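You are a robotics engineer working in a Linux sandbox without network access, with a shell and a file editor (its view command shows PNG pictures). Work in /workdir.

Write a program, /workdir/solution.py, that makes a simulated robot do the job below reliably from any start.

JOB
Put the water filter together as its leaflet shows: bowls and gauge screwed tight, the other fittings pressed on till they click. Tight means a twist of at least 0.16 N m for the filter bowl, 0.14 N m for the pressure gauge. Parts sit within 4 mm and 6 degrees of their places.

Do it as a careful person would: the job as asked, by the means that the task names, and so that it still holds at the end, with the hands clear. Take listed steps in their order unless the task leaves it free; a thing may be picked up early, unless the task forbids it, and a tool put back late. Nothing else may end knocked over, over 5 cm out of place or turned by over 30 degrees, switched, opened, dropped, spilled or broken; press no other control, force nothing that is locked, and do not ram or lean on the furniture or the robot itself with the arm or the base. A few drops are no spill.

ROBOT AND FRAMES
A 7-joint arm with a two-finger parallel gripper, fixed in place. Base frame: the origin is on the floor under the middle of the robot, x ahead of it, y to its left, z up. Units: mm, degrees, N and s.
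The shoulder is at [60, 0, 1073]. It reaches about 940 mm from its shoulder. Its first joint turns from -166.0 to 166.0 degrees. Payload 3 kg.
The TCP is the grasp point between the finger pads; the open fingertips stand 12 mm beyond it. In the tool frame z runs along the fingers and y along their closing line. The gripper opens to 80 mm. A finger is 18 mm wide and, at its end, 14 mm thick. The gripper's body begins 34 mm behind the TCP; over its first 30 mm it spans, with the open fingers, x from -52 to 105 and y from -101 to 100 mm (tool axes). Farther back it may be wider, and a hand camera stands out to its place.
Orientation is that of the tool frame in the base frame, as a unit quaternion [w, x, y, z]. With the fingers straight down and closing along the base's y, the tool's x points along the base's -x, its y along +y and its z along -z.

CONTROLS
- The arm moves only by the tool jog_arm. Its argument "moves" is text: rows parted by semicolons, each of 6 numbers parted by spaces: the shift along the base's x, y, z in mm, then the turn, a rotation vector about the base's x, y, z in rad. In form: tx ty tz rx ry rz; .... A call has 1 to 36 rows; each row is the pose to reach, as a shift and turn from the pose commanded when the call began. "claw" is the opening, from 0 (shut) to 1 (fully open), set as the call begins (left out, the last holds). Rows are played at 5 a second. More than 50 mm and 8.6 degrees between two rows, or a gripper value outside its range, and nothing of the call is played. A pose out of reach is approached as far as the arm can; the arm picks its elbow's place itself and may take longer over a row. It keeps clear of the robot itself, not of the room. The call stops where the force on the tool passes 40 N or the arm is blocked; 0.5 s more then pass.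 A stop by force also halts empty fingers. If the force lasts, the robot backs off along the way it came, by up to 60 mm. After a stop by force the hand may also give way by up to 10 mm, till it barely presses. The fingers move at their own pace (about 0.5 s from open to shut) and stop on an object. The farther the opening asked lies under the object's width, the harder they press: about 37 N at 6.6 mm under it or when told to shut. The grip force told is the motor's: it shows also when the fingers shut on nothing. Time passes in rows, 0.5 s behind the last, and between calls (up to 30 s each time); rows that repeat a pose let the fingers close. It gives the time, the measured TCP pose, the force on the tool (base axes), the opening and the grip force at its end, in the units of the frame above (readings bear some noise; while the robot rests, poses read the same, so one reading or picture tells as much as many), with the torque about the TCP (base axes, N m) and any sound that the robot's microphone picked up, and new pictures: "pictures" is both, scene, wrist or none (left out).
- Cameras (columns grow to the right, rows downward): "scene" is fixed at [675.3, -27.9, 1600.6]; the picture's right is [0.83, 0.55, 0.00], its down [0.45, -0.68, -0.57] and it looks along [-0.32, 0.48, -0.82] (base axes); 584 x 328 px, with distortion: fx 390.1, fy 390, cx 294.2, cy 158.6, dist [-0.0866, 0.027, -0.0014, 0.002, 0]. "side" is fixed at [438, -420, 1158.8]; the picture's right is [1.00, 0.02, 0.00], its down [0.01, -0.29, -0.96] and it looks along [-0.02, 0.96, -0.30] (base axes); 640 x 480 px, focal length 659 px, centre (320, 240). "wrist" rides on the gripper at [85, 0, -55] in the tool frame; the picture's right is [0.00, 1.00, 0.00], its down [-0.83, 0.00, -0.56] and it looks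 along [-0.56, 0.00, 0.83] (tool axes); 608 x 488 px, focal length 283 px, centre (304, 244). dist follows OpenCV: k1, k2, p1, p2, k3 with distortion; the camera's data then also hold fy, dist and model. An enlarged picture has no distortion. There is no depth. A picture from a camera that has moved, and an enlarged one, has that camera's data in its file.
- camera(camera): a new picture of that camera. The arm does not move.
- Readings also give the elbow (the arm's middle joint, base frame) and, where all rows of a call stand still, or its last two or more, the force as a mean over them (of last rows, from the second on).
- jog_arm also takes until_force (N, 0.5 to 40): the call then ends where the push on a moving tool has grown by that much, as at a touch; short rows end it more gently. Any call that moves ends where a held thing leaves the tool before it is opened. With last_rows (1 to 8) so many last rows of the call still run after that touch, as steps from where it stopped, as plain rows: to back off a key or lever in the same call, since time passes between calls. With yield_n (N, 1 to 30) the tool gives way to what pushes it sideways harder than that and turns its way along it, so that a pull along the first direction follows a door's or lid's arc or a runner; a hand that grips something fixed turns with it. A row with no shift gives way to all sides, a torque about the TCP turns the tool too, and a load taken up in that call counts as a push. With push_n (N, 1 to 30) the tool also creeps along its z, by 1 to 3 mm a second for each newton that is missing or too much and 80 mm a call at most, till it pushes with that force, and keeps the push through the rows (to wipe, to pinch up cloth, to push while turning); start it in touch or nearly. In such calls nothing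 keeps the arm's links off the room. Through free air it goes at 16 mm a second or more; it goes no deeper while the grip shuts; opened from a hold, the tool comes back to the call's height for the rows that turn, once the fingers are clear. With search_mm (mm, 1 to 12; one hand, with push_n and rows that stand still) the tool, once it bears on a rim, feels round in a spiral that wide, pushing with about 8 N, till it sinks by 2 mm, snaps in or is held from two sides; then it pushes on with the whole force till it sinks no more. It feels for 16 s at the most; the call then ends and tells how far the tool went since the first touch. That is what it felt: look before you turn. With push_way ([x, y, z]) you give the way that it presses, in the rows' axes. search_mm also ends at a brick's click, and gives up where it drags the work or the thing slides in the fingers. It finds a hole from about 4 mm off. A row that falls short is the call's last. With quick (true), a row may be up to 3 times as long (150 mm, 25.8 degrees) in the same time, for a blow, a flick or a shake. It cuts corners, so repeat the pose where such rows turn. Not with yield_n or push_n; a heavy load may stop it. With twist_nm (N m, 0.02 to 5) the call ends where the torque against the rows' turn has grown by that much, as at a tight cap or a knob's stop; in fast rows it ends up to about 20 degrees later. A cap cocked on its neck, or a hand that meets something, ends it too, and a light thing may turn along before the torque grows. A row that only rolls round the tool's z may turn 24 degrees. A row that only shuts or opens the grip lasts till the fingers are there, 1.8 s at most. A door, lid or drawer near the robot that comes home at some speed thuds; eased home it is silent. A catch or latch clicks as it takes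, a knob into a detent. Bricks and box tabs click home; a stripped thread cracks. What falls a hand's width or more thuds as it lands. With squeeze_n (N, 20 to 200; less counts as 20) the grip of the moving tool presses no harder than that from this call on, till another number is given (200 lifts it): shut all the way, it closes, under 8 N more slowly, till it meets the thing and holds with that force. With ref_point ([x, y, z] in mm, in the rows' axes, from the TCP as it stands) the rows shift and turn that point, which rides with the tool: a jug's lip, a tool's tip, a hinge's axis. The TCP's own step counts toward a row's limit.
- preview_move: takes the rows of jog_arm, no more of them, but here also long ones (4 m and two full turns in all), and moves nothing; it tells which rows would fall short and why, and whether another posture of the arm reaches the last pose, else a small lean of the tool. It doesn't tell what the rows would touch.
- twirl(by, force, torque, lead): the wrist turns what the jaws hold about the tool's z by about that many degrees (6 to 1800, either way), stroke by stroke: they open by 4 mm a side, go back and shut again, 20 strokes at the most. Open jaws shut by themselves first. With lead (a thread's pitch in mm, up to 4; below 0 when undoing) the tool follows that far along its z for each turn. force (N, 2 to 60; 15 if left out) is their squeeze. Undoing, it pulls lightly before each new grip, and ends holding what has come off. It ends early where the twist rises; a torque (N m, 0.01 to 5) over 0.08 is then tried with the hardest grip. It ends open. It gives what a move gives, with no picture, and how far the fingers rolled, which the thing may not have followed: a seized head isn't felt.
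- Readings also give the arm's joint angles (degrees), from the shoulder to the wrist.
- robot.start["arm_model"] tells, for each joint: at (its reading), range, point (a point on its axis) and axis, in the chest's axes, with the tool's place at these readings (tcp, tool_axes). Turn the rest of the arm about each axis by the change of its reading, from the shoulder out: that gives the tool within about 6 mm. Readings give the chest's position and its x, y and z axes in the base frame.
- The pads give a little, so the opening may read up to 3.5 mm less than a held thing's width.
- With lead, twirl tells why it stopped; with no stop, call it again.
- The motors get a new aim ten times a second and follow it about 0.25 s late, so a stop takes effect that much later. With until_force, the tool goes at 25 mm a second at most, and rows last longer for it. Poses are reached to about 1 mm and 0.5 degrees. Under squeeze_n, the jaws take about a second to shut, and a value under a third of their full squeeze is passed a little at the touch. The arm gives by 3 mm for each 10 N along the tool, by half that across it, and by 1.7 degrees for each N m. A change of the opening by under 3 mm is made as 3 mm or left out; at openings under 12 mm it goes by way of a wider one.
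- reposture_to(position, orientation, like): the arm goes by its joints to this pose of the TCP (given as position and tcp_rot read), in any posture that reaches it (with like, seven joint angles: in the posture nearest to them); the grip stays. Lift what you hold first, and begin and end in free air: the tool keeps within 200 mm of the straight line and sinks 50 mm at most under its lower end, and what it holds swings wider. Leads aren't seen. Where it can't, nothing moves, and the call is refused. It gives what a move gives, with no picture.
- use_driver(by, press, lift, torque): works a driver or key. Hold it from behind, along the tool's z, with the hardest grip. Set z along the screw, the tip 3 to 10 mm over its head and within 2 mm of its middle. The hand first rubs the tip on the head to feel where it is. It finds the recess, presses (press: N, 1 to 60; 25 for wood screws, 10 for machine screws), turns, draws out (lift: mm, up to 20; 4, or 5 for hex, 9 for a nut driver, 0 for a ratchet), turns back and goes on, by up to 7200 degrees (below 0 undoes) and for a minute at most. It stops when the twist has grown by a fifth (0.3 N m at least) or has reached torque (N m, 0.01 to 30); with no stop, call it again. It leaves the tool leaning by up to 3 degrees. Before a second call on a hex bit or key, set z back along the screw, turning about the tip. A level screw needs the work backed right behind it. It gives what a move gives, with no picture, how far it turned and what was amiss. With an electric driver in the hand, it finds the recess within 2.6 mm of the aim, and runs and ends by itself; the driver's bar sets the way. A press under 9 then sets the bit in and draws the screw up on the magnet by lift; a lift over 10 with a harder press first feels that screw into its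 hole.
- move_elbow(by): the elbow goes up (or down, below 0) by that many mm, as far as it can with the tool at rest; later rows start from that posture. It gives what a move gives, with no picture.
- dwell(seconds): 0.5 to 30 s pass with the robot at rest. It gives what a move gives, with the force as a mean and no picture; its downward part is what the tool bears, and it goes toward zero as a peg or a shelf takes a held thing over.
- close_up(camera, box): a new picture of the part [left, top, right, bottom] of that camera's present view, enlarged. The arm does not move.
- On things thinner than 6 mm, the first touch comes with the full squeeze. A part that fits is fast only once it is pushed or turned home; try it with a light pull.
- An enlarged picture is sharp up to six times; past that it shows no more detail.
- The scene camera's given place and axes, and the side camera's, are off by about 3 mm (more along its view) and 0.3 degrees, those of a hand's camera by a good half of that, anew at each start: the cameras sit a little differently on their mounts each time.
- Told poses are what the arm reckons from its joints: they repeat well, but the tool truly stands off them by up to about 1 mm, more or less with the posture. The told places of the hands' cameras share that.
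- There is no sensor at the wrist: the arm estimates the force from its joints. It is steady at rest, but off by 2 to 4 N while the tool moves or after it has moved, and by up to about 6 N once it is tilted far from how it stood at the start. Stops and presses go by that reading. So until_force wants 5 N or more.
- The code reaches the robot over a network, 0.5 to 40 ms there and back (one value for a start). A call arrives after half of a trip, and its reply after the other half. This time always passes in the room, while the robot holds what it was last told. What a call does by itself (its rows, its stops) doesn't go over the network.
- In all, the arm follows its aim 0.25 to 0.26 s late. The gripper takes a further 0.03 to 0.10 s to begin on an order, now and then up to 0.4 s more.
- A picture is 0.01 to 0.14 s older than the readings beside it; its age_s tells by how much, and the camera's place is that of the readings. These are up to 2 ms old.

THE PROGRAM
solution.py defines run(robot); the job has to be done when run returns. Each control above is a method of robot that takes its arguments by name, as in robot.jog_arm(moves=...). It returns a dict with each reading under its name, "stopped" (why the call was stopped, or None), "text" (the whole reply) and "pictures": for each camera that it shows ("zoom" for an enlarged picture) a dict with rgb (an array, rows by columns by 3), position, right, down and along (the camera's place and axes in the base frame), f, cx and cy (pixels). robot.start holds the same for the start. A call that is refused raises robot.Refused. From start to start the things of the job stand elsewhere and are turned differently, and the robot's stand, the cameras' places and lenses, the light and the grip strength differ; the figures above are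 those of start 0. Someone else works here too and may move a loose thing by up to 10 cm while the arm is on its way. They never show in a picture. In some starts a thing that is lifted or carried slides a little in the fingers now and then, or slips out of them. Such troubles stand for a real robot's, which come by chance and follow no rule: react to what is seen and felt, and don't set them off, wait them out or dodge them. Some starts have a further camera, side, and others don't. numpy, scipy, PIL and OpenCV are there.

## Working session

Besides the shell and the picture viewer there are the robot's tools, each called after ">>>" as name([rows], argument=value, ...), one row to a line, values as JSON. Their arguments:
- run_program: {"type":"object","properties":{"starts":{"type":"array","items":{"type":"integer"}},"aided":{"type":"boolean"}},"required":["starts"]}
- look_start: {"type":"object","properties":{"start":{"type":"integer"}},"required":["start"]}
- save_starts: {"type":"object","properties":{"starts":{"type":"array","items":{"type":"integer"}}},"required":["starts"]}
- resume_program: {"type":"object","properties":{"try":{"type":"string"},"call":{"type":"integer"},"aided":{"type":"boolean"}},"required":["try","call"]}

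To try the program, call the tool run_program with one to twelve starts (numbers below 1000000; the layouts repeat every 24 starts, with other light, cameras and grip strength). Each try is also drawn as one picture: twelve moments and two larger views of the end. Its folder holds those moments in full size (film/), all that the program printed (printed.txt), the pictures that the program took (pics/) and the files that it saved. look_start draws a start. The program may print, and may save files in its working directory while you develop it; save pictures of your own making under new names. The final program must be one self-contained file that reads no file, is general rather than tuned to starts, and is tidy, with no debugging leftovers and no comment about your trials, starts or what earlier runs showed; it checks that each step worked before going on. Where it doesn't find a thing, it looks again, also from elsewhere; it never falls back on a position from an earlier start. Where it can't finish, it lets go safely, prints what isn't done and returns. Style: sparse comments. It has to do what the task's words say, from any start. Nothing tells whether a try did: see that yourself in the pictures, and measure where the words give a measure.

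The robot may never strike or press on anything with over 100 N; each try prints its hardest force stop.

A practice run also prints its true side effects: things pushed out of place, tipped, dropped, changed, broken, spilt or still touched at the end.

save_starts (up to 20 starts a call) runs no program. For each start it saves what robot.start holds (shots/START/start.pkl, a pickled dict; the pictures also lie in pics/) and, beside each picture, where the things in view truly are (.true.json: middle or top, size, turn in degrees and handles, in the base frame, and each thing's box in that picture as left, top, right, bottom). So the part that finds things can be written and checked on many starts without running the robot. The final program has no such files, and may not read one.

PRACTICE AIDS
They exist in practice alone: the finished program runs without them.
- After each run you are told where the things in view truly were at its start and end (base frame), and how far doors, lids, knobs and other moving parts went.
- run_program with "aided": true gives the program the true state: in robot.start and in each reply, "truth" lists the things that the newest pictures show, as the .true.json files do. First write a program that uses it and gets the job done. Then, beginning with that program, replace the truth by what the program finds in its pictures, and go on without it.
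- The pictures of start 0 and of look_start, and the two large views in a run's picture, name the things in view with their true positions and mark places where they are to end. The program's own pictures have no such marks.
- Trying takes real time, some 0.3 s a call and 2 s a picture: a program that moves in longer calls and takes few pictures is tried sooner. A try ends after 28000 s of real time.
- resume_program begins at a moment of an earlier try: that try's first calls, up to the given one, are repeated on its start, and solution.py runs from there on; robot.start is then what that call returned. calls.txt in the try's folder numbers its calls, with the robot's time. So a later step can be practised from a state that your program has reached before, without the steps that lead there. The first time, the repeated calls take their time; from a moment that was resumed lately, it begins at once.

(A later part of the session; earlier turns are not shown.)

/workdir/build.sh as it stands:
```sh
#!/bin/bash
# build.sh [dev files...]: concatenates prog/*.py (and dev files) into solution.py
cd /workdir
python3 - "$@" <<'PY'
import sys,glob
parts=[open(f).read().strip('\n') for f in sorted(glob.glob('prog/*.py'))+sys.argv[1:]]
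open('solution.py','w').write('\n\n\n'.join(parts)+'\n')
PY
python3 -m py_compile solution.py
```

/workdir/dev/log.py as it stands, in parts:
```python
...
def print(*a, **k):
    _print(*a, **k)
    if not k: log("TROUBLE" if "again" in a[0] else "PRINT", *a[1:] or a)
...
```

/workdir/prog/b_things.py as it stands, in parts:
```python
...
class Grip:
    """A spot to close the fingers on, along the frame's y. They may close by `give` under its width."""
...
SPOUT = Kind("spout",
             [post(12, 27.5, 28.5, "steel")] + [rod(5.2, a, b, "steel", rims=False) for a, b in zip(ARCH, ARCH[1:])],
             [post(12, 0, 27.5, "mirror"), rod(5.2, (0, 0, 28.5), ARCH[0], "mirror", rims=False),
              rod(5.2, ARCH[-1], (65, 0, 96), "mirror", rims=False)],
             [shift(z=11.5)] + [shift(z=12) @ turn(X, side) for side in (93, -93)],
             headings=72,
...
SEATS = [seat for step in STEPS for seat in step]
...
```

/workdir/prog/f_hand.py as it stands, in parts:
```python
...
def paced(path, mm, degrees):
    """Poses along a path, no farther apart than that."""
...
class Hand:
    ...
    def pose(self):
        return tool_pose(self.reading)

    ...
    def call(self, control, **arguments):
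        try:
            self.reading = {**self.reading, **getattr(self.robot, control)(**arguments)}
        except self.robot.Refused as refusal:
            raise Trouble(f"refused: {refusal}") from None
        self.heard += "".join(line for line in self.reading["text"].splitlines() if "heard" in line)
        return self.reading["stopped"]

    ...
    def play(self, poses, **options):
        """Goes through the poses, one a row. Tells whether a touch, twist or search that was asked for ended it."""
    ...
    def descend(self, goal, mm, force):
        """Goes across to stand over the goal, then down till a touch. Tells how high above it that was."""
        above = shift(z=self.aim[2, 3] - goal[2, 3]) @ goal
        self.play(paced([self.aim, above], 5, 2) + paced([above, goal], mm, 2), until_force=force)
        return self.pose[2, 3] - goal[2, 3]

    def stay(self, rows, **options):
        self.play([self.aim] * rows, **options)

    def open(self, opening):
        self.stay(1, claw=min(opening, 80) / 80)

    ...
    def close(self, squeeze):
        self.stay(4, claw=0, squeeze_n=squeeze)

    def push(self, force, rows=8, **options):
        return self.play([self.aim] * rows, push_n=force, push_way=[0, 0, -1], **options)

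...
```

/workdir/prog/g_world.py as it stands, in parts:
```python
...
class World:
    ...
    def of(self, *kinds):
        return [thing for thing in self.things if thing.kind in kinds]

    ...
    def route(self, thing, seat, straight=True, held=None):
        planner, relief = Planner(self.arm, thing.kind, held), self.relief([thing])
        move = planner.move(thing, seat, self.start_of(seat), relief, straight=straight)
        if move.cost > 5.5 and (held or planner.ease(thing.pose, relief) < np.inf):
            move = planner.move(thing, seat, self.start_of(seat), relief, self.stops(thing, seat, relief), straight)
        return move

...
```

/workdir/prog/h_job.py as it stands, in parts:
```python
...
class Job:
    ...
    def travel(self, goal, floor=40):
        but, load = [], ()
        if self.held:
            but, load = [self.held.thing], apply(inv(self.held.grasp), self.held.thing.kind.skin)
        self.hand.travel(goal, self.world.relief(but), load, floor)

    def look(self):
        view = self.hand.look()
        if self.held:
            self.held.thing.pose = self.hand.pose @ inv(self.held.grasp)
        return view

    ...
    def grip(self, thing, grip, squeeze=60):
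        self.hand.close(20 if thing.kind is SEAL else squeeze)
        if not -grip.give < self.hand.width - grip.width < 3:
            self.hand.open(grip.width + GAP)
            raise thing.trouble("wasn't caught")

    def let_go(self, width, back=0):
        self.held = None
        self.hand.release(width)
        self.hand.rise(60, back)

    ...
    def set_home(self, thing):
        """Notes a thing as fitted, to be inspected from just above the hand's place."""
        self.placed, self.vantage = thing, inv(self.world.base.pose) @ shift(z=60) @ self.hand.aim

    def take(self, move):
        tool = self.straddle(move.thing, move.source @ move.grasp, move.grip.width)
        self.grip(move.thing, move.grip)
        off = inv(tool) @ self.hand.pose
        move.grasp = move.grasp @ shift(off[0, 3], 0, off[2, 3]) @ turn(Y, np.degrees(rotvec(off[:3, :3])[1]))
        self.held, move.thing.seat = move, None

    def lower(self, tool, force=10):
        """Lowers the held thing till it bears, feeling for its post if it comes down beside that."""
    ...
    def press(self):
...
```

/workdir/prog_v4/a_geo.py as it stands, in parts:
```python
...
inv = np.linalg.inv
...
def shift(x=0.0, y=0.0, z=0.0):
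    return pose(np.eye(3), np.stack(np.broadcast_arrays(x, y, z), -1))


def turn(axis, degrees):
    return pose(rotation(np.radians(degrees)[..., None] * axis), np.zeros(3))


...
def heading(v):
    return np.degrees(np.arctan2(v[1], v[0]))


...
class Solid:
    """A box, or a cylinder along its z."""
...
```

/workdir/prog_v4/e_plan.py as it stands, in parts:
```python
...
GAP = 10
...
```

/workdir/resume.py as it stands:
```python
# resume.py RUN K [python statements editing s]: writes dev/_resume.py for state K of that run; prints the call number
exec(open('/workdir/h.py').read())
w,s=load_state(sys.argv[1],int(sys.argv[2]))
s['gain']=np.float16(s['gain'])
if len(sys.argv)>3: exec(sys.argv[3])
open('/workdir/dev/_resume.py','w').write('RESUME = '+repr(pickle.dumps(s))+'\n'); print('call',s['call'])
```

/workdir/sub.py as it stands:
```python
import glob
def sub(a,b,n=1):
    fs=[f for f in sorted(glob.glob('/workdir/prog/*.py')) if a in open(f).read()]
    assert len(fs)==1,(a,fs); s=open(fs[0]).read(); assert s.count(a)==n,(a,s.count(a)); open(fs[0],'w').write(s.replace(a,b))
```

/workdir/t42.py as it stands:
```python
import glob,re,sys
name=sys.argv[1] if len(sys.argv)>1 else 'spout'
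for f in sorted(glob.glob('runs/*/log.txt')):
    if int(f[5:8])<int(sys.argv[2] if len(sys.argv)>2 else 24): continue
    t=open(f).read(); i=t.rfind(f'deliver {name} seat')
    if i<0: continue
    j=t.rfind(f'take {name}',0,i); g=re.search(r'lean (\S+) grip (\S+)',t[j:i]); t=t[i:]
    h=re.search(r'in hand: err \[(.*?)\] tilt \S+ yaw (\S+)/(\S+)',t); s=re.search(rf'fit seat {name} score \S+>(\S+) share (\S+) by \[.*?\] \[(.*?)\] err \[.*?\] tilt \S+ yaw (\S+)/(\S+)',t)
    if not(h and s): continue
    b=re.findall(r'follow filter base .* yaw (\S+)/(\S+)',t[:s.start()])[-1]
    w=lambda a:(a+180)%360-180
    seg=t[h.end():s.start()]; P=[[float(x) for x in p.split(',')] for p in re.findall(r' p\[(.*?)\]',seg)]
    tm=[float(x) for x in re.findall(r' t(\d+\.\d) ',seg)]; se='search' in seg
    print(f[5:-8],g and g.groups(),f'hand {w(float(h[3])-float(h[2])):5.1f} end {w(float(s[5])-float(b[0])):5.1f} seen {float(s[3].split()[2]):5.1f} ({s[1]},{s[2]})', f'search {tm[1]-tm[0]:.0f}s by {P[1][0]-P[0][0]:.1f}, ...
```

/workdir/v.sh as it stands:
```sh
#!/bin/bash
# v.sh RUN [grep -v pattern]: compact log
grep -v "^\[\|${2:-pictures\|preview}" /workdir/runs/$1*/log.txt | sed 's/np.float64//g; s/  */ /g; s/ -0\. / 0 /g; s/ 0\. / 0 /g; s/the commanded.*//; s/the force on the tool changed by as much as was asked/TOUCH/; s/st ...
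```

```bash
cd /workdir && python3 resume.py 044_start234 53 && cat > dev/x.py <<'E'
def run(robot):
    job = Job(robot); hand, world = job.hand, job.world
    spout = world.of(SPOUT)[0]; seat = SEATS[-1]
    def state():
        hand.call("camera", camera="wrist")
        t = [t for t in hand.reading["truth"] if t["name"] == "filter spout"][0]
        d = (inv(target) @ hand.pose @ inv(move.grasp))[:3, 3]
        return f"{t['yaw'] - heading(target[:2, 0]):.0f}/{t['tilt']}@{d[0]:.1f},{d[1]:.1f},{d[2]:.0f}"
    for x, z in ((4, 125), (22, 139), (12, 136)):
        SPOUT.grips = [Grip(shift(x, 0, z) @ turn(Z, side), 10.4) for side in (0, 180)]
        move = world.route(spout, seat)
        job.take(move)
        target = move.target; tool = target @ move.grasp
        job.travel(shift(z=24) @ tool)
        for off in ((0, 4), (0, -4), (4, 0), (-3, 3), (0, 0)):
            there = target @ shift(*off) @ move.grasp
            hand.play(paced([hand.aim, shift(z=24) @ there], 5, 2)); out = [state()]
            t0 = hand.reading["time"]
            if hand.descend(shift(z=5) @ there, 3, 6) > 4:
                hand.push(4, search_mm=5)
            out += [f"({hand.reading['time'] - t0:.0f}s)", state()]
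            if hand.pose[2, 3] < tool[2, 3] + 10:
                hand.play(paced([hand.aim, shift(z=hand.aim[2, 3] - tool[2, 3]) @ tool], 1.5, 2)); out += ["back", state()]
                hand.open(20); out += ["open", state()]
                if off == (0, 0):
                    spout.pose, spout.seat = target @ shift(z=2), seat; job.let_go(10.4)
                else:
                    hand.close(60); out += ["shut", state()]
            print((x, z), off, *out, hand.heard, flush=True)
            if job.held: hand.play(paced([hand.aim, shift(z=tool[2, 3] + 24 - hand.aim[2, 3]) @ hand.aim], 5, 2))
E
./build.sh dev/log.py dev/_resume.py dev/x.py
```

```text
call 538
```

>>> resume_program(try="044_start234", call=538, aided=true)

```text
start 234: the program crashed; ended at 1340 s after 128 calls; force stops 0; side effects: none; picture: runs/045_start234/film.png
truly, at the start (base frame, mm): filter base middle [495.0, 502.0, 770.0], turned -45.0 degrees; cartridge seal middle [557.0, 609.0, 736.0], turned -170.0 degrees; sediment cartridge middle [319.0, 459.0, 777.0], turned -3.0 degrees; cartridge seal middle [366.0, 685.0, 736.0], turned 32.0 degrees; carbon cartridge middle [669.0, 504.0, 777.0], turned 167.0 degrees; cartridge seal middle [301.0, 653.0, 736.0], turned 93.0 degrees; ceramic cartridge middle [258.0, 499.0, 777.0], turned -56.0 degrees; filter bowl middle [743.0, 415.0, 758.0], turned -12.0 degrees; filter bowl middle [651.0, 357.0, 758.0], turned -46.0 degrees; filter bowl middle [579.0, 283.0, 758.0], turned -40.0 degrees; inlet elbow middle [220.0, 557.0, 740.0], turned 54.0 degrees; pressure gauge middle [373.0, 411.0, 744.0], turned 38.0 degrees; drain cap middle [273.0, 698.0, 740.0], turned 25.0 degrees; tap knob middle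 [243.0, 425.0, 742.0], turned 140.0 degrees; filter spout middle [487.0, 234.0, 815.0], turned -27.0 degrees; jar lid middle [173.0, 683.0, 738.0], turned 45.0 degrees
truly, at the end (base frame, mm): filter base middle [494.0, 498.0, 770.0], turned -46.0 degrees; cartridge seal middle [454.0, 577.0, 784.0], turned -53.0 degrees; sediment cartridge middle [454.0, 577.0, 837.0], turned -168.0 degrees; cartridge seal middle [571.0, 455.0, 784.0], turned 15.0 degrees; carbon cartridge middle [512.0, 516.0, 837.0], turned 165.0 degrees; cartridge seal middle [512.0, 516.0, 784.0], turned 92.0 degrees; ceramic cartridge middle [571.0, 455.0, 837.0], turned -12.0 degrees; filter bowl middle [571.0, 455.0, 828.0], turned -38.0 degrees; filter bowl middle [513.0, 516.0, 828.0], turned -16.0 degrees; filter bowl middle [454.0, 577.0, 828.0], turned -1.0 degrees; inlet elbow middle [387.0, 549.0, 778.0], turned -45.0 degrees; pressure gauge middle [427.0, 506.0, 776.0], turned -38.0 degrees; drain cap middle [463.0, 469.0, 772.0], turned -66.0 degrees; tap knob middle [499.0, 431.0, 774.0], turned -25.0 degrees; filter spout middle [590.0, 369.0, 758.0], turned -104.0 degrees; spout holder middle [484.0, 236.0, 743.0], turned -27.0 degrees
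(4, 125) (0, 4) 0/1@-0.5,3.0,24 (10s) -1/1@1.4,-1.7,2 back -1/1@0.8,-1.3,2 open -1/0@-0.3,0.8,2 shut -3/1@-0.3,0.8,2 
(4, 125) (0, -4) -3/1@-0.1,-3.7,24 (8s) -3/0@-0.2,0.8,2 back -3/1@0.4,0.8,2 open -3/0@0.5,0.6,1 shut -2/1@0.5,0.6,1 
(4, 125) (4, 0) -2/1@3.7,0.4,23 (8s) -2/0@0.9,0.2,1 back -1/1@0.3,-0.1,1 open -1/0@0.3,-0.1,1 shut -1/0@0.3,-0.1,1 
(4, 125) (-3, 3) -1/0@-2.8,3.1,24 (7s) -1/1@-1.2,0.2,1 back -2/1@-0.7,-0.4,1 open -1/0@0.1,0.8,1 shut -3/1@-0.0,0.9,1 
(4, 125) (0, 0) -3/1@-0.1,-0.0,24 (2s) -3/1@-0.6,0.7,5 back -3/1@-0.6,0.7,5 open -3/0@-0.7,0.7,5 
(22, 139) (0, 4) -1/0@0.1,4.7,24 (19s) -1/3@2.6,8.8,12 
(22, 139) (0, -4) -1/3@0.2,-3.8,24 (19s) -1/6@3.3,-0.8,12 
(22, 139) (4, 0) -1/6@4.4,0.6,24 (17s) -2/9@0.1,-1.7,-3 back -1/9@-0.8,-0.1,-3 open -57/109@-0.1,1.0,-4 shut -58/108@-0.1,1.0,-4 
(22, 139) (-3, 3) -58/108@-2.9,4.0,24 (2s) -58/108@-3.2,4.0,4 back -58/108@-0.4,1.3,5 open -58/108@-0.9,0.4,5 shut -58/108@0.0,1.3,5 
(22, 139) (0, 0) -58/108@0.3,0.8,24 (2s) -58/108@-0.2,1.2,5 back -58/108@-0.2,1.2,5 open -58/108@-0.3,1.1,5 
Traceback (most recent call last):
  File "solution.py", line 1850, in run
    job.take(move)
    ~~~~~~~~^^^^^^
  File "solution.py", line 1778, in g
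    r = f(self, *a, **k)
  File "solution.py", line 1559, in take
    tool = self.straddle(move.thing, move.source @ move.grasp, move.grip.width)
  File "solution.py", line 1534, in straddle
    tool = self.hover(thing, tool, width + GAP)
  File "solution.py", line 1529, in hover
    self.confirm(thing, views)
    ~~~~~~~~~~~~^^^^^^^^^^^^^^
  File "solution.py", line 1503, in confirm
    raise thing.trouble("isn't where it was")
<run_path>.Trouble: the spout isn't where it was
```

```bash
cd /workdir && cat > dev/x.py <<'E'
def run(robot):
    job = Job(robot); hand, world = job.hand, job.world
    spout = world.of(SPOUT)[0]; seat = SEATS[-1]
    def state():
        hand.call("camera", camera="wrist")
        t = [t for t in hand.reading["truth"] if t["name"] == "filter spout"][0]
        d = (inv(target) @ hand.pose @ inv(move.grasp))[:3, 3]
        F = target[:3, :3].T @ hand.reading["ft_force"]
        return f"{t['yaw'] - heading(target[:2, 0]):.0f}/{t['tilt']}@{d[0]:.1f},{d[1]:.1f},{d[2]:.0f} F{F[1]:.0f}"
    def go(x, y, z, yaw=0):
        hand.play(paced([hand.aim, target @ turn(Z, yaw) @ shift(x, y, z) @ move.grasp], 2, 2)); hand.stay(1)
    move = world.route(spout, seat)
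    job.take(move)
    target = move.target; tool = target @ move.grasp
    job.travel(shift(z=24) @ tool)
    if hand.descend(shift(z=5) @ tool, 3, 6) > 4:
        hand.push(4, search_mm=5)
    out = [state()]
    for x, y in ((0, 5), (0, 0), (0, -5), (0, 0), (5, 0), (0, 0), (-5, 0), (0, 0), (0, 2.5), (0, -2.5), (0, 0)):
        go(x, y, 4); out.append(state())
    print(*out, hand.heard, flush=True)
    for twist, y in ((10, 0), (-10, 0), (10, 2), (-10, -2), (10, -2), (-10, 2)):
        go(0, 0, 3, twist); out = [state()]
        hand.open(24); go(0, y, 3); hand.close(60); out += ["same", state()]
        go(0, 0, 3, twist); out += [state()]
        hand.open(24); go(0, 0, 17); go(20, y, 16); hand.close(60); out += ["top", state()]
        hand.open(24); out += [state()]; go(0, 0, 17); go(0, 0, 3); hand.close(60)
        print(twist, y, *out, hand.heard, flush=True)
    hand.open(24); go(0, 0, 17); go(18, 0, 16); hand.close(60); job.press(); print(state(), hand.heard); job.let_go(10.4); print(state())
E
./build.sh dev/log.py dev/_resume.py dev/x.py
```

```text
(no output)
```

>>> resume_program(try="044_start234", call=538, aided=true)

```text
start 234: the program ran to its end; ended at 1380 s after 211 calls; force stops 0; side effects: none; picture: runs/046_start234/film.png
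truly, at the start (base frame, mm): filter base middle [495.0, 502.0, 770.0], turned -45.0 degrees; cartridge seal middle [557.0, 609.0, 736.0], turned -170.0 degrees; sediment cartridge middle [319.0, 459.0, 777.0], turned -3.0 degrees; cartridge seal middle [366.0, 685.0, 736.0], turned 32.0 degrees; carbon cartridge middle [669.0, 504.0, 777.0], turned 167.0 degrees; cartridge seal middle [301.0, 653.0, 736.0], turned 93.0 degrees; ceramic cartridge middle [258.0, 499.0, 777.0], turned -56.0 degrees; filter bowl middle [743.0, 415.0, 758.0], turned -12.0 degrees; filter bowl middle [651.0, 357.0, 758.0], turned -46.0 degrees; filter bowl middle [579.0, 283.0, 758.0], turned -40.0 degrees; inlet elbow middle [220.0, 557.0, 740.0], turned 54.0 degrees; pressure gauge middle [373.0, 411.0, 744.0], turned 38.0 degrees; drain cap middle [273.0, 698.0, 740.0], turned 25.0 degrees; tap knob middle [243.0, 425.0, 742.0], turned 140.0 degrees; filter spout middle [487.0, 234.0, 815.0], turned -27.0 degrees; jar lid middle [173.0, 683.0, 738.0], turned 45.0 degrees
truly, at the end (base frame, mm): filter base middle [494.0, 498.0, 770.0], turned -46.0 degrees; cartridge seal middle [454.0, 577.0, 784.0], turned -53.0 degrees; sediment cartridge middle [454.0, 577.0, 837.0], turned -168.0 degrees; cartridge seal middle [571.0, 455.0, 784.0], turned 15.0 degrees; carbon cartridge middle [512.0, 516.0, 837.0], turned 165.0 degrees; cartridge seal middle [512.0, 516.0, 784.0], turned 92.0 degrees; ceramic cartridge middle [571.0, 455.0, 837.0], turned -12.0 degrees; filter bowl middle [571.0, 455.0, 828.0], turned -38.0 degrees; filter bowl middle [513.0, 516.0, 828.0], turned -16.0 degrees; filter bowl middle [454.0, 577.0, 828.0], turned -1.0 degrees; inlet elbow middle [387.0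, 549.0, 778.0], turned -45.0 degrees; pressure gauge middle [427.0, 506.0, 776.0], turned -38.0 degrees; drain cap middle [463.0, 469.0, 772.0], turned -66.0 degrees; tap knob middle [499.0, 431.0, 774.0], turned -25.0 degrees; filter spout middle [556.0, 372.0, 836.0], turned -47.0 degrees; spout holder middle [484.0, 236.0, 743.0], turned -27.0 degrees
-1/0@2.0,-1.3,1 F0 -3/3@0.2,3.0,4 F-4 -3/2@0.2,1.1,3 F1 -1/1@-1.8,-3.8,4 F3 0/0@-1.0,-1.9,5 F-3 -2/2@3.6,0.6,4 F-3 -2/1@3.3,0.9,4 F-4 -3/2@-5.2,0.7,4 F-2 -3/1@-4.4,0.6,3 F-1 -3/2@1.1,1.7,4 F-1 -3/1@2.0,-0.3,4 F3 -3/1@0.7,-0.9,4 F2 
10 0 8/1@-0.0,-1.9,3 F1 same -2/0@-0.9,-1.7,4 F0 8/0@-0.3,-1.8,4 F-1 top -1/1@20.4,-0.2,15 F-0 0/0@20.4,-0.2,15 F-0 
-10 0 -10/0@-0.0,-0.3,3 F-0 same -2/1@-0.5,0.2,3 F-1 -12/1@-1.1,0.4,3 F-0 top 0/0@20.5,-0.2,16 F-2 0/0@20.6,-0.3,16 F-1 
10 2 9/1@0.7,-0.2,4 F-2 same -4/2@0.6,2.2,4 F-4 6/1@0.2,0.9,3 F2 top 0/1@20.4,1.5,18 F-2 1/0@20.4,1.7,17 F-1 
-10 -2 -11/1@0.4,-0.2,3 F-3 same 0/0@-0.4,-1.8,2 F-1 -10/0@-0.2,-0.7,2 F-3 top 0/0@20.3,-1.6,15 F-1 0/0@20.3,-1.6,15 F-1 
10 -2 9/1@0.2,0.2,2 F-0 same 0/0@0.2,-1.5,2 F-1 9/1@0.2,-0.6,3 F-1 top -1/1@20.0,-1.2,15 F-2 -1/0@19.9,-1.1,15 F-2 
-10 2 -12/1@0.5,-0.3,3 F-2 same -3/2@-0.5,1.5,3 F-1 -13/1@-0.4,0.6,3 F-0 top -1/2@19.1,1.4,15 F-2 -1/0@20.0,2.0,16 F-1 
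-1/0@18.2,-0.6,14 F-4 heard: snap
-1/0@18.0,-0.2,73 F-1
```

```bash
cd /workdir && python3 - <<'E'
from sub import sub
sub('''    def lower(self, tool, force=10):
        """Lowers the held thing till it bears, feeling for its post if it comes down beside that."""
        hand, seat = self.hand, self.held.seat
        for _ in range(3):
            if hand.descend(shift(z=-2) @ tool, 3, 6) < 6 or hand.push(force, search_mm=5):
                return
''','''    def lower(self, tool):
        """Lowers the held thing onto its post, feeling for that if need be. The spout stops short of its click."""
        hand, seat = self.hand, self.held.seat
        depth, force = (3, 4) if seat.kind is SPOUT else (-2, 10)
        for _ in range(3):
            if hand.descend(shift(z=depth) @ tool, 3, 6) + depth < 4.5 or hand.push(force, search_mm=5):
                return
''')
sub('''    def press(self):
''','''    def square_up(self, place):
        """Leaves the spout on its stub and takes it by the level top of its arch, which turns it true to the pads."""
        hand, move = self.hand, self.held
        self.held, move.thing.pose, move.thing.seat = None, place, move.seat
        move.grasp = pose(move.grasp[:3, :3], (22, 0, 144))
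        hand.open(move.grip.width + GAP + 4)
        hand.play(paced([hand.aim, place @ move.grasp], 5, 2) + [place @ move.grasp])
        self.grip(move.thing, move.grip)
        self.held, move.thing.seat = move, None

    def press(self):
''')
sub('''        elif move.goal == "stub":
            self.lower(shift(z=5) @ tool, force=4)
        else:
            self.lower(tool)
            if seat.clicks:
                self.press()
            if not seat.turns:
                self.set_home(thing)
        if not on_table:
            thing.pose''','''        else:
            self.lower(tool)
            if move.goal == "seat" and thing.kind is SPOUT:
                self.square_up(moved @ move.rest)
            if move.goal == "seat" and seat.clicks:
                self.press()
            if move.goal == "seat" and not seat.turns:
                self.set_home(thing)
            thing.pose''')
E
sed -n '/def deliver/,/def screw/p' prog/h_job.py; ./v.sh 044_start239 | grep -n "^take\|TROUBLE\|missing\|refind\|False" | cut -c1-150
```

```text
    def deliver(self):
        hand, world, move = self.hand, self.world, self.held
        thing, seat, on_table = move.thing, move.seat, move.goal == "table"
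        height = 30 if on_table else seat.lead_in - seat.thread + 10
        base = world.base.pose
        self.travel(shift(z=height) @ move.target @ move.grasp)
        for last in (False, True):
            if not on_table:
                self.confirm(world.base, [self.look()])
            moved = UPRIGHT if on_table else world.base.pose @ inv(base)
            tool = moved @ move.target @ move.grasp
            self.check_room(tool, thing)
            if last or hand.pose[2, 3] < tool[2, 3] + height + 25:
                break
            self.feel_down(shift(z=height) @ tool, 5, 8, 5)
        hand.heard = ""
        if on_table:
            self.feel_down(shift(z=-3) @ tool, 3, 6, 20)
            self.set_down(thing, move.rest)
        else:
            self.lower(tool)
            if move.goal == "seat" and thing.kind is SPOUT:
                self.square_up(moved @ move.rest)
            if move.goal == "seat" and seat.clicks:
                self.press()
            if move.goal == "seat" and not seat.turns:
                self.set_home(thing)
            thing.pose, thing.seat, thing.turned, thing.doubts = moved @ move.rest, seat, 0, 0
        self.let_go(move.grip.width, back=35 * (move.goal == "stub"))

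    def screw(self, thing):
9: missing [] leaflets 1
10:take seal at [289.8 482.6 736. ] -> seat cost 1.4 lean 1414 grip 0
26:take seal at [212. 753.6 736. ] -> seat cost 0.7 lean 77 grip 1
42:take seal at [227.3 536.3 736. ] -> seat cost 0.5 lean 00 grip 0
50:TROUBLE row 30: the held thing left the tool; 
61:TROUBLE not to be seen: seal
72: missing [] leaflets 1
73:take seal at [442.8 575.9 769.1] -> seat cost 3.2 lean 00 grip 1
88:take ceramic cartridge at [ 75.9 695.7 777.5] -> seat cost 0.0 lean 00 grip 0
103:take sediment cartridge at [126.4 735.4 777.5] -> seat cost 0.4 lean 1414 grip 0
118:take carbon cartridge at [317.2 828.6 777.5] -> seat cost 2.2 lean 3029 grip 0
133:take filter bowl at [566.2 429.1 758.5] -> seat cost 3.8 lean 5237 grip 0
189:take filter bowl at [416.2 445.2 758.5] -> seat cost 4.3 lean 4544 grip 0
270:take filter bowl at [661. 525.2 758.5] -> table cost 8.6 lean 77 grip 4
278:TROUBLE row 4: the held thing left the tool; 
289: missing [] leaflets 1
290:take filter bowl at [667.5 539.4 758.5] -> table cost 10.5 lean 150 grip 3
300:TROUBLE row 15: the force on the tool passed its limit at 40 N (the readings are from after the stop); 
310: follow tap knob False score 0.00 share 0.83 moved [0. 0 0.] 0.0 err [ 0.1 1.6 -0.1] tilt 0.0/0 yaw 0.0/27.0
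311: follow pressure gauge False score 0.09 share 0.68 moved [0. 0 0.] 0.0 err [0.1 2.4 0.1] tilt 0.0/0 yaw -0.0/-99.0
312:TROUBLE not to be seen: tap knob
321: follow drain cap False score 0.00 share 0.66 moved [0. 0 0.] 0.0 err [-0.3 1. -0.1] tilt 0.0/0 yaw -0.0/-30.0
322: missing [tap knob] leaflets 1
334: refind filter bowl True doubts 1 moved [-6.4 1.4 0 ] 2.3 err [-0.6 2. 0.5] tilt 90.0/90 yaw -27.8/-118.0
335: missing [] leaflets 1
336:take filter bowl at [162.4 582. 758.5] -> seat cost 3.5 lean 5237 grip 0
395:TROUBLE no way to fit the pressure gauge
406: refind pressure gauge True doubts 1 moved [-1.6 1.3 0 ] 0.0 err [280.5 161.6 14.3] tilt 85.9/0 yaw -109.1/-99.0
407: missing [] leaflets 1
408:TROUBLE no way to fit the pressure gauge
418: refind pressure gauge True doubts 2 moved [0.1 0.2 0 ] 0.0 err [280.6 161.9 14.3] tilt 85.9/0 yaw -109.1/-99.0
419: missing [] leaflets 1
420:TROUBLE no way to fit the pressure gauge
430: refind pressure gauge True doubts 3 moved [-271.5 -170.5 -27.3] 99.8 err [0. 2.1 0.1] tilt 0.0/0 yaw -0.0/-99.0
431: missing [] leaflets 1
432:take pressure gauge at [300. 567.1 744.1] -> seat cost 1.6 lean 1515 grip 0
545:TROUBLE no way to fit the drain cap
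556: refind drain cap True doubts 1 moved [-1. 1.4 0 ] 5.4 err [ 15.4 393.7 13.4] tilt 90.0/0 yaw -45.1/-30.0
557: missing [] leaflets 1
558:TROUBLE no way to fit the drain cap
568: refind drain cap True doubts 2 moved [-0.8 0.9 0 ] 6.5 err [ 13.8 393.9 13.4] tilt 90.0/0 yaw -52.3/-30.0
569: missing [] leaflets 1
570:TROUBLE no way to fit the drain cap
580: refind drain cap True doubts 3 moved [ -7.9 -400.7 -23.4] 100.8 err [-0.4 0.9 -0.1] tilt 0.0/0 yaw -0.0/-30.0
581: missing [] leaflets 1
582:take drain cap at [116.6 559.9 739.9] -> seat cost 4.5 lean 2222 grip 0
605:take tap knob at [162.3 523.7 741.9] -> seat cost 1.9 lean 2222 grip 0
628:take inlet elbow at [159.9 679.8 740. ] -> table cost 10.2 lean 2252 grip 5
645: refind inlet elbow True doubts 1 moved [-15. 3.2 0 ] 12.1 err [-0.4 1.3 0 ] tilt 0.0/0 yaw -102.1/79.0
646: missing [] leaflets 1
647:take inlet elbow at [123.6 631.3 746. ] -> seat cost 2.6 lean 2222 grip 1
670:take spout at [395.9 297.6 814.3] -> seat cost 0.0 lean 00 grip 1
```

```bash
cd /workdir && W=175 ./v.sh 044_start239 zzz | awk '/^take filter bowl at \[667/{p=1} /^take filter bowl at \[162/{p=0} p' | grep -v "{pictures" | head -60; ls runs/044_start239/look*.pkl | tr '\n' ' ' | sed 's/runs.044_start239.look//g; s/.pkl//g'; cat lk.py
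```

```text
take filter bowl at [667.5 539.4 758.5] -> table cost 10.5 lean 150 grip 3
 #291 n1 {claw: 0.84} p[340.6 517.0 1097.6] F[1.6 -0.3 -1.1] w67.3 g0 q[45 -6 16 133 -20 21 -147] 
 #293 n36 {} p[662.5 542.1 840.5] F[-0.5 0.3 -1.2] w67.3 g0 q[50 60 -14 65 27 45 38] 
 #294 n1 {} p[667.0 538.7 828.0] F[-1.0 1.3 -1.0] w67.3 g0 q[50 62 -14 63 28 46 44] 
 follow filter bowl True score 0.40 share 0.85 moved [-0.7 -1.3 0 ] 0.7 err [0.5 0.3 0.5] tilt 90.0/90 yaw 160.5/71.0
 #296 n15 {uf: 8} p[666.0 536.2 761.5] F[0.0 0.5 0.0] w67.3 g0 q[48 69 -13 59 29 42 44] 
 #297 n4 {claw: 0 squeeze_n: 60} p[665.8 536.4 761.4] F[-0.7 0.8 0.2] w55.1 g46 q[48 69 -13 59 29 42 44] 
deliver filter bowl table
 #299 n31 {} p[320.7 462.5 802.5] F[0.0 1.2 -0.9] w55.1 g46 q[52 25 8 130 -8 25 -84] 
 #300 n15 {uf: 6} p[320.5 462.9 761.6] F[-1.7 0.2 0.5] w55.1 g46 q[53 31 6 128 -10 21 -82] row 15: the force on the tool passed its limit at 40 N (the readings are from after 
TROUBLE row 15: the force on the tool passed its limit at 40 N (the readings are from after the stop); 
 #301 n3 {} p[320.4 463.0 761.6] F[-1.9 1.1 -0.2] w55.1 g46 q[53 31 6 128 -10 21 -82] 
 #302 n15 {} p[320.1 462.6 1060.6] F[-1.3 0.3 -2.6] w55.1 g46 q[47 -2 14 123 0 60 -90] 
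 #303 n1 {position: [320.5 462.8999999999999 1110.0] like: [60.61037051723615 -4.327964530164523 0.0 117.79691360028981 0.022336547608956786 66.51874752112747 -60.173605363556
survey
 #305 n17 {} p[324.4 494.1 1096.9] F[-1.1 0.6 -1.6] w55.1 g46 q[62 -10 -1 138 -24 22 -144] 
 base True score 0.61 share 0.40 moved [0.1 0.5 0 ] 0.1 err [1.1 2.5 0 ] tilt 0.0/0 yaw -68.2/-68.0
 #308 n8 {} p[162.7 633.5 1098.0] F[1.1 1.1 -1.4] w55.1 g46 q[71 3 10 122 -23 24 -145] 
 #311 n11 {} p[503.4 463.9 1096.4] F[-0.5 0.6 -1.9] w55.1 g45 q[50 3 -4 123 -22 23 -146] 
 #314 n7 {} p[331.8 491.6 1097.7] F[0.5 1.7 -1.7] w55.1 g45 q[56 -10 4 138 -23 21 -145] 
 follow tap knob False score 0.00 share 0.83 moved [0. 0 0.] 0.0 err [ 0.1 1.6 -0.1] tilt 0.0/0 yaw 0.0/27.0
 follow pressure gauge False score 0.09 share 0.68 moved [0. 0 0.] 0.0 err [0.1 2.4 0.1] tilt 0.0/0 yaw -0.0/-99.0
TROUBLE not to be seen: tap knob
 #316 n3 {} p[332.3 491.5 1097.8] F[0.0 2.0 -1.3] w55.1 g46 q[56 -10 4 138 -22 21 -145] 
 #317 n1 {position: [331.81267367280685 492.1378562279345 1110.0] like: [61.099784078195846 1.0644335229230455 0.0 111.37247890343119 0.02214329682676414 67.57382765692618 -12
survey
 #319 n9 {} p[384.2 552.5 1097.4] F[0.9 0.8 -1.9] w55.1 g45 q[53 3 6 123 -23 23 -145] 
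 base None score 0.69 share 0.09 moved [0. 0 0.] 0.0 err [0.9 2. 0 ] tilt 0.0/0 yaw -68.2/-68.0
 #322 n10 {} p[43.4 640.7 1096.8] F[1.7 0.4 -1.3] w55.1 g45 q[67 3 25 123 -25 24 -144] 
 #325 n13 {} p[460.9 500.5 1096.9] F[-1.4 1.1 -1.1] w55.1 g46 q[43 3 8 123 -23 24 -146] 
 #328 n4 {} p[371.7 522.4 1096.7] F[1.1 0.7 -1.7] w55.1 g45 q[47 -2 12 129 -22 22 -145] 
 follow drain cap False score 0.00 share 0.66 moved [0. 0 0.] 0.0 err [-0.3 1. -0.1] tilt 0.0/0 yaw -0.0/-30.0
 missing [tap knob] leaflets 1
deliver filter bowl table
 #331 n13 {} p[170.4 582.1 806.0] F[-0.6 1.1 -1.5] w55.1 g45 q[70 32 9 118 -8 30 -65] 
 #332 n16 {uf: 6} p[169.7 582.2 759.7] F[-1.8 1.2 0.5] w55.1 g45 q[72 38 6 116 -9 26 -65] row 16: TOUCH; 
 #333 n1 {claw: 0.84} p[169.7 582.2 759.6] F[-1.5 1.5 -0.1] w67.0 g0 q[72 38 6 116 -9 26 -65] 
 #334 n3 {} p[169.7 582.2 819.5] F[-0.1 1.0 -0.9] w67.0 g0 q[70 30 9 118 -8 32 -66] 
survey
 #336 n24 {} p[110.3 544.8 1097.3] F[0.3 0.3 0.2] w67.0 g0 q[72 -13 12 141 -19 20 -147] 
 base True score 0.71 share 0.55 moved [0.9 0.2 0 ] 0.0 err [1.9 1.9 0 ] tilt 0.0/0 yaw -68.2/-68.0
 #339 n5 {} p[145.0 635.3 1100.3] F[0.2 0.8 -0.6] w67.0 g0 q[70 3 13 122 -24 24 -144] 
 #342 n14 {} p[561.7 399.4 1098.0] F[0.3 1.8 -0.6] w67.0 g0 q[43 3 -5 123 -22 23 -146] 
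 #345 n9 {} p[298.4 541.3 1096.9] F[1.5 0.6 -0.3] w67.0 g0 q[56 -5 10 133 -23 21 -145] 
 refind filter bowl True doubts 1 moved [-6.4 1.4 0 ] 2.3 err [-0.6 2. 0.5] tilt 90.0/90 yaw -27.8/-118.0
 missing [] leaflets 1
0007 0010 0013 0016 0020 0025 0030 0034 0039 0044 0048 0059 0062 0065 0068 0074 0077 0080 0083 0087 0092 0096 0100 0105 0109 0113 0118 0122 0126 0131 0135 0139 0144 0146 0153 0188 0193 0198 0200 0207 0266 0270 0281 0284 0287 0290 0295 0306 0309 0312 0315 0320 0323 0326 0329 0337 0340 0343 0346 0350 0355 0357 0364 0402 0409 0412 0415 0418 0424 0427 0430 0433 0439 0442 0445 0448 0453 0458 0460 0468 0558 0565 0568 0571 0574 0580 0583 0586 0589 0595 0598 0601 0604 0608 0613 0615 0625 0629 0635 0637 0646 0650 0660 0663 0666 0669 0673 0678 0680 0690 0694 0697 0702 0709 # lk.py RUN COLS CALL[:x0,y0,x1,y1[:scale]] ... : draws the looks with the believed state
exec(open('/workdir/h.py').read())
ims=[]
for a in sys.argv[3:]:
    c,*box=a.split(':'); v,w,held,d=load_look(sys.argv[1],int(c))
    if box:
        x0,y0,x1,y1=map(int,box[0].split(',')); s=int(box[1]) if len(box)>1 else 2; im=draw(v,w.things,s)[y0*s:y1*s,x0*s:x1*s]
    else: im=draw(v,w.things,1)
    ims.append(np.ascontiguousarray(im)); cv2.putText(ims[-1],c,(3,14),0,0.5,(255,255,0),1)
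save('lk',grid(ims,int(sys.argv[2])))
```

```bash
cd /workdir && rm -f tmp/lk.png; python3 lk.py 044_start239 2 306 309 312 315
```

```text
(no output)
```

View /workdir/tmp/lk.png

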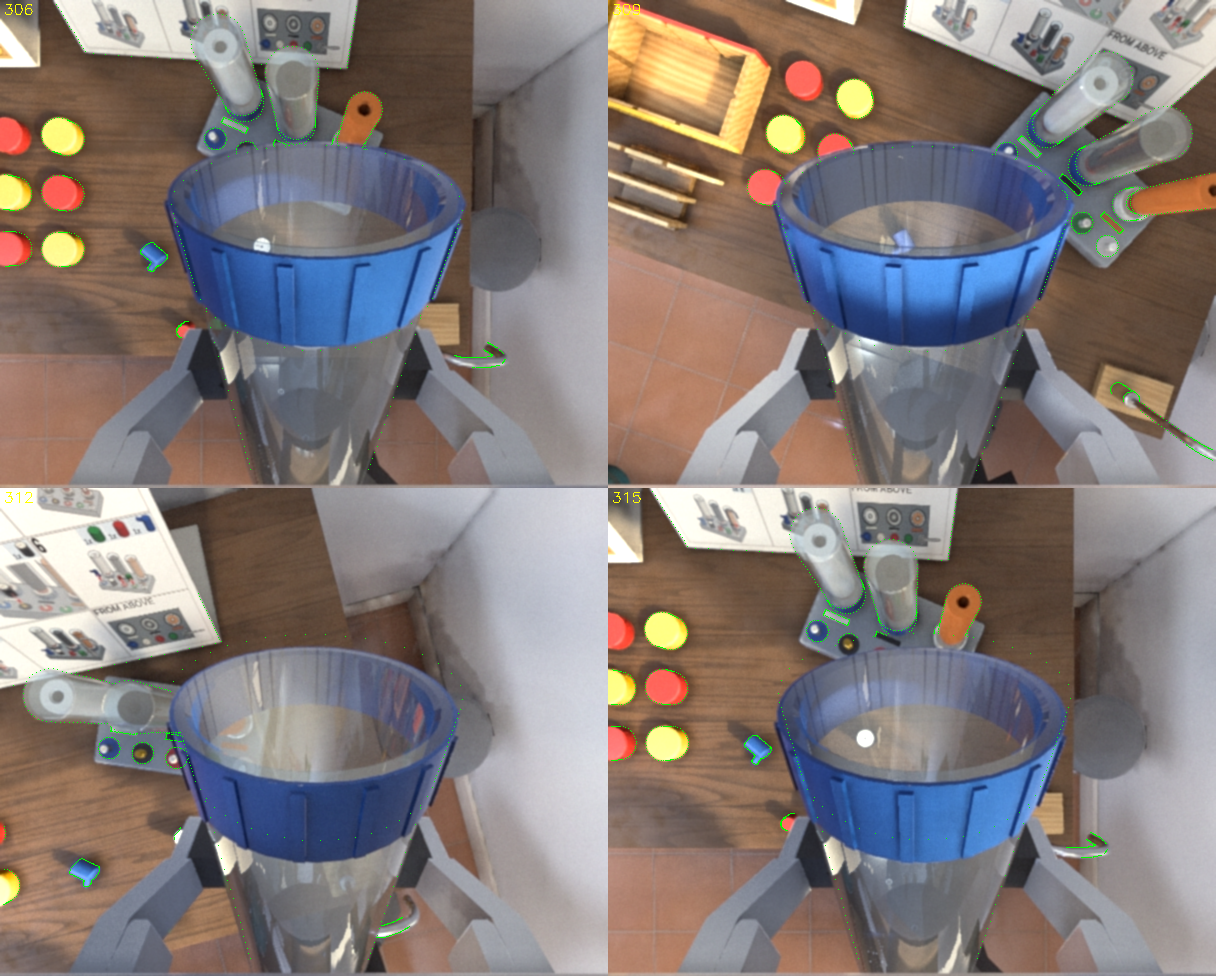

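```bash
cd /workdir && python3 - <<'E'
from sub import sub
sub('''floor=150 if self.held else 300)
        return self.look()
''','''floor=150 if self.held else 300)
        view = self.look()
        if self.held:
            view.fingers += [Solid(s.frame, s.half + 6, s.is_round) for s in self.held.thing.solids]
        return view
''')
E
grep -l "passed its limit" runs/0[2-4]*/log.txt | while read f; do echo $f; grep -B2 "passed its limit" $f | grep -v TROUBLE | cut -c1-170 | head -4; done; grep -n -B12 -A3 "wasn't caught" runs/044_start218/log.txt runs/044_start234/log.txt | grep -v "^--" | cut -d- -f3- | sed 's/np.float64//g; s/  */ /g' | cut -c1-150
```

```text
runs/028_start63/log.txt
    #544 t1372.3 n17 {'until_force': 8} p[342.4, 555.9, 778.8] F[-0.8, -0.6, 2.0] Tz0.27 w47.5 q3 15.3 
    #545 t1373.8 n4 {'claw': 0, 'squeeze_n': 200} p[346.7, 552.6, 778.5] F[4.6, -4.8, -0.6] Tz-0.05 w11.8 q3 15.1 
    #546 t1375.1 n1 {'claw': 0.6} p[346.2, 552.8, 779.4] F[-4.7, -2.4, 7.4] Tz0.23 w43.4 q3 15.0 stopped in row 1: the force on the tool passed its limit at 40 N (the rea
runs/030_start77/log.txt
    #332 t805.9 n1 {'claw': np.float64(0.5)} p[393.0, 474.0, 787.2] F[-0.1, 0.8, -1.1] Tz0.22 w39.8 q3 -23.3 
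    #333 t808.0 n8 {} p[393.3, 473.5, 787.7] F[0.2, -0.6, 0.8] Tz0.13 w39.8 q3 8.7 
    #334 t808.7 n4 {'claw': 0, 'squeeze_n': 200} p[393.6, 472.3, 787.9] F[-0.6, -3.9, 1.2] Tz0.16 w29.2 q3 9.2 stopped in row 1: the force on the tool passed its limit at
runs/030_start78/log.txt
    #496 t1144.0 n1 {'claw': np.float64(0.5)} p[426.1, 364.2, 787.0] F[0.7, -3.0, 1.4] Tz0.05 w39.6 q3 -9.1 
    #497 t1145.3 n4 {} p[425.8, 363.5, 787.0] F[1.0, -3.2, 2.1] Tz0.05 w39.6 q3 11.5 
    #498 t1146.0 n4 {'claw': 0, 'squeeze_n': 200} p[426.1, 362.8, 787.1] F[0.2, -2.5, 2.5] Tz0.12 w39.2 q3 11.6 stopped in row 1: the force on the tool passed its limit a
runs/030_start81/log.txt
    #538 t1443.3 n1 {'claw': np.float64(0.5)} p[167.7, 350.3, 782.9] F[-0.8, -0.8, 2.1] Tz-0.08 w39.9 q3 48.6 
    #539 t1445.5 n7 {} p[168.7, 350.6, 783.1] F[0.7, -2.3, 1.2] Tz-0.25 w39.9 q3 60.9 
    #540 t1446.3 n4 {'claw': 0, 'squeeze_n': 200} p[169.0, 350.1, 783.2] F[1.4, -2.7, 0.8] Tz-0.22 w29.6 q3 61.0 stopped in row 1: the force on the tool passed its limit 
runs/035_start83/log.txt
    #657 t1394.9 n1 {'claw': np.float64(0.5)} p[388.4, 541.8, 783.2] F[-1.9, 2.2, -1.0] Tz-0.33 w39.8 g0 q[105, 51, -41, 114, 42, 16, 24] 
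    #658 t1397.2 n8 {} p[389.6, 541.0, 784.1] F[-1.9, 0.9, -2.1] Tz-0.17 w39.8 g0 q[60, 38, 3, 119, 34, 1, -40] 
    #659 t1398.0 n4 {'claw': 0, 'squeeze_n': 60} p[389.8, 540.7, 783.8] F[-2.2, 1.3, -1.0] Tz-0.17 w29.9 g38 q[60, 38, 3, 119, 34, 1, -40] stopped in row 1: the force on 
runs/039_start103/log.txt
[41] call 269 cpu 695
deliver pressure gauge table
    #271 t646.2 n25 {} p[291.7, 538.9, 801.3] F[1.3, -1.1, 0.5] Tz-0.19 w28.9 g36 q[60, 30, 4, 126, -32, 12, 46] stopped in row 25: the force on the tool passed its limit
runs/044_start239/log.txt
deliver filter bowl table
    #299 t666.9 n31 {} p[320.7, 462.5, 802.5] F[0.0, 1.2, -0.9] Tz0.04 w55.1 g46 q[52, 25, 8, 130, -8, 25, -84] 
    #300 t670.6 n15 {'until_force': 6} p[320.5, 462.9, 761.6] F[-1.7, 0.2, 0.5] Tz0.16 w55.1 g46 q[53, 31, 6, 128, -10, 21, -82] stopped in row 15: the force on the tool 
 #56 t138.4 n2 {'pictures': 'wrist'} p[622.6, -358.4, 855.6] F[0.1, -0.1, 0.7] Tz-0.1 w39.8 g0 q[-22, 42, -17, 89, 26, 62, 36] 
 follow filter base True score 0.84 share 0.77 moved [-0. 0. 0.] 0.0 err [ 0.7 -0.4 0. ] tilt 0.0/0 yaw -131.7/-132.0
 fit seat seal score 0.88>0.89 share 0.84 by [ 0.4 0. -1.5] [0. 0. 0.] err [ 0.4 -1.6 -1.5] tilt 0.0/0 yaw -131.7/59.0
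[7] call 56 cpu 128
take seal at [ 766.6 -277.7 736. ] -> seat cost 0.5 lean 0,0 grip 0
 #57 t139.7 n1 {'claw': 0.5} p[622.6, -358.4, 855.6] F[0.0, -0.1, 0.6] Tz-0.11 w39.8 g0 q[-22, 42, -17, 89, 26, 62, 36] 
 #59 t141.5 n6 {} p[766.6, -277.6, 811.0] F[0.4, -1.1, -0.8] Tz-0.03 w39.8 g0 q[-9, 59, -19, 68, 20, 56, 60] 
 #60 t142.4 n2 {'pictures': 'wrist'} p[766.5, -277.7, 811.8] F[0.6, -0.6, -0.4] Tz-0.06 w39.8 g0 q[-9, 59, -19, 68, 20, 56, 60] 
 follow seal True score 0.91 share 1.00 moved [ 1. -0.3 -0. ] 0.0 err [ 0.6 -0.9 -0. ] tilt 0.0/0 yaw 0.0/43.0
 #61 t145.9 n14 {'until_force': 8} p[767.3, -277.6, 748.1] F[-1.2, -0.9, 1.7] Tz0.03 w39.8 g0 q[-10, 67, -18, 64, 20, 52, 60] 
 #62 t148.6 n4 {'claw': 0, 'squeeze_n': 20} p[767.4, -277.6, 748.3] F[-1.0, -0.8, 1.8] Tz0.03 w0.0 g19 q[-10, 66, -18, 64, 20, 52, 60] 
 #63 t149.6 n1 {'claw': 0.5} p[767.4, -277.6, 748.3] F[-1.2, -0.8, 1.9] Tz0.04 w40.0 g0 q[-10, 66, -18, 64, 20, 52, 60] 
runs/044_start218/log.txt:76:TROUBLE the seal wasn't caught
[8] call 63 cpu 129
 #64 t150.7 n3 {} p[767.4, -277.6, 748.3] F[-1.0, -1.0, 1.7] Tz0.04 w40.0 g0 q[-10, 66, -18, 64, 20, 52, 60] 
 #65 t151.6 n1 {'claw': 0.62} p[767.4, -277.6, 748.3] F[-1.0, -0.8, 1.8] Tz0.04 w49.9 g0 q[-10, 66, -18, 64, 20, 52, 60] 
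 #496 t1065.8 n2 {'pictures': 'wrist'} p[367.7, 383.1, 1099.3] F[0.5, -0.3, -0.3] Tz-0.11 w47.9 g0 q[80, -25, -28, 148, -47, 29, -128] 
 refind inlet elbow True doubts 1 moved [-13.5 7.9 0. ] 3.4 err [-1.8 -0.8 0. ] tilt 0.0/0 yaw -116.6/63.0
 missing [] leaflets 2
[47] call 496 cpu 188
take inlet elbow at [262.2 496.2 746. ] -> seat cost 2.9 lean 22,22 grip 1
 #497 t1076.5 n1 {'claw': 0.6} p[367.7, 383.1, 1099.3] F[0.4, -0.4, -0.5] Tz-0.1 w47.9 g0 q[80, -25, -28, 148, -47, 29, -128] 
 #499 t1079.8 n13 {} p[263.5, 496.3, 826.6] F[0.8, 1.1, 0.4] Tz0.1 w47.9 g0 q[84, 25, -21, 126, 50, 42, -130] 
 #500 t1080.7 n2 {'pictures': 'wrist'} p[263.5, 495.9, 826.7] F[1.1, 1.0, -0.3] Tz0.1 w47.9 g0 q[84, 25, -21, 126, 50, 42, -130] 
 follow inlet elbow True score 0.77 share 0.68 moved [0.3 2.7 0. ] 0.4 err [-1.5 1.9 0. ] tilt 0.0/0 yaw -117.0/63.0
 #501 t1084.7 n16 {'until_force': 8} p[263.6, 498.9, 753.3] F[0.2, -0.4, -0.4] Tz0.02 w47.9 g0 q[81, 36, -16, 122, 59, 38, -137] 
 #502 t1086.2 n4 {'claw': 0, 'squeeze_n': 60} p[263.6, 498.9, 753.4] F[-0.1, -0.3, -0.7] Tz0.01 w23.1 g46 q[81, 36, -16, 122, 59, 38, -137] 
 #503 t1087.2 n1 {'claw': 0.6} p[263.6, 498.9, 753.4] F[0.0, -0.4, -0.6] Tz0.02 w47.9 g0 q[81, 36, -16, 122, 59, 38, -137] 
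runs/044_start234/log.txt:627:TROUBLE the inlet elbow wasn't caught
[48] call 503 cpu 188
 #504 t1088.3 n3 {} p[263.6, 498.9, 753.4] F[0.0, -0.4, -0.7] Tz0.02 w47.9 g0 q[81, 36, -16, 122, 59, 38, -137] 
 #505 t1089.2 n1 {'claw': 0.72} p[263.6, 498.9, 753.4] F[0.1, -0.4, -0.5] Tz0.02 w58.1 g0 q[81, 36, -16, 122, 59, 38, -137] 
```

```bash
cd /workdir && for r in 044_start218 044_start234; do ./v.sh $r | awk "/wasnt caught/{p=1} p" | grep -v "^ #" | head -9; done; grep -h "wasn't caught" runs/03[5-9]*/log.txt runs/04[4]*/log.txt | sort | uniq -c;  grep -h "^take" runs/03[5-9]*/log.txt runs/04[4]*/log.txt | sed 's/ at .*grip/ /' | sort | uniq -c | grep "seal\|elbow"
```

```text
TROUBLE the seal wasnt caught
survey
 base True score 0.82 share 0.98 moved [-1.6 -0.4 0 ] 0.1 err [-0.9 -0.9 0 ] tilt 0.0/0 yaw -131.7/-132.0
 refind seal True doubts 1 moved [75.3 61.1 0 ] 0.0 err [-0.2 -0.8 0 ] tilt 0.0/0 yaw -0.0/48.0
 missing [] leaflets 1
take seal at [ 842.8 -216.8 736. ] -> seat cost 1.1 lean 1414 grip 0
 follow seal True score 0.91 share 1.00 moved [-0.3 0.2 0 ] 0.0 err [-0.5 -0.6 0 ] tilt 0.0/0 yaw 0.0/48.0
deliver seal seat
 base True score 0.88 share 0.74 moved [ 1.1 -0.2 0 ] 0.1 err [ 0.6 -1. 0 ] tilt 0.0/0 yaw -131.6/-132.0
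TROUBLE the inlet elbow wasnt caught
survey
 base True score 0.79 share 0.52 moved [ 0.2 -0.2 0 ] 0.0 err [-1.1 -0.7 0 ] tilt 0.0/0 yaw -46.2/-46.0
 refind inlet elbow True doubts 2 moved [ 3.7 -8.9 0 ] 23.0 err [-2.1 -0.8 0 ] tilt 0.0/0 yaw -94.0/86.0
 missing [] leaflets 2
take inlet elbow at [268.9 489.2 746. ] -> seat cost 3.9 lean 2222 grip 1
 follow inlet elbow True score 0.84 share 0.68 moved [-0.4 2.1 0 ] 1.2 err [-2.6 1.4 0 ] tilt 0.0/0 yaw -95.2/86.0
deliver inlet elbow seat
 base True score 0.66 share 0.30 moved [3.2 0.8 0 ] 0.1 err [1.9 0.2 0 ] tilt 0.0/0 yaw -46.3/-46.0
      1 TROUBLE the carbon cartridge wasn't caught
      1 TROUBLE the inlet elbow wasn't caught
      1 TROUBLE the seal wasn't caught
      2 TROUBLE the spout wasn't caught
      1 TROUBLE the tap knob wasn't caught
      1 take inlet elbow  0
     18 take inlet elbow  1
      5 take inlet elbow  4
     16 take inlet elbow  5
      2 take inlet elbow  7
      1 take inlet elbow  9
      1 take inlet elbow  MAKESHIFT 33
      1 take inlet elbow  MAKESHIFT 35
     50 take seal  0
     26 take seal  1
      1 take seal  MAKESHIFT 32
```

```bash
cd /workdir && python3 - <<'E'
from sub import sub
sub('''            if move.goal == "seat" and thing.kind is SPOUT:
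                self.square_up(moved @ move.rest)
            if move.goal == "seat" and seat.clicks:
                self.press()
''','''            if move.goal == "seat" and seat.clicks:
                self.press(moved @ move.rest)
''')
sub('''    def press(self):
        hand = self.hand
''','''    def press(self, place):
        hand, kind = self.hand, self.held.thing.kind
        if kind is SPOUT and "snap" not in hand.heard:
            self.square_up(place)
''')
sub('''f"the {self.held.thing.kind.name} doesn't click"''','''f"the {kind.name} doesn't click"''')
E
./build.sh dev/log.py dev/_resume.py
```

```text
(no output)
```

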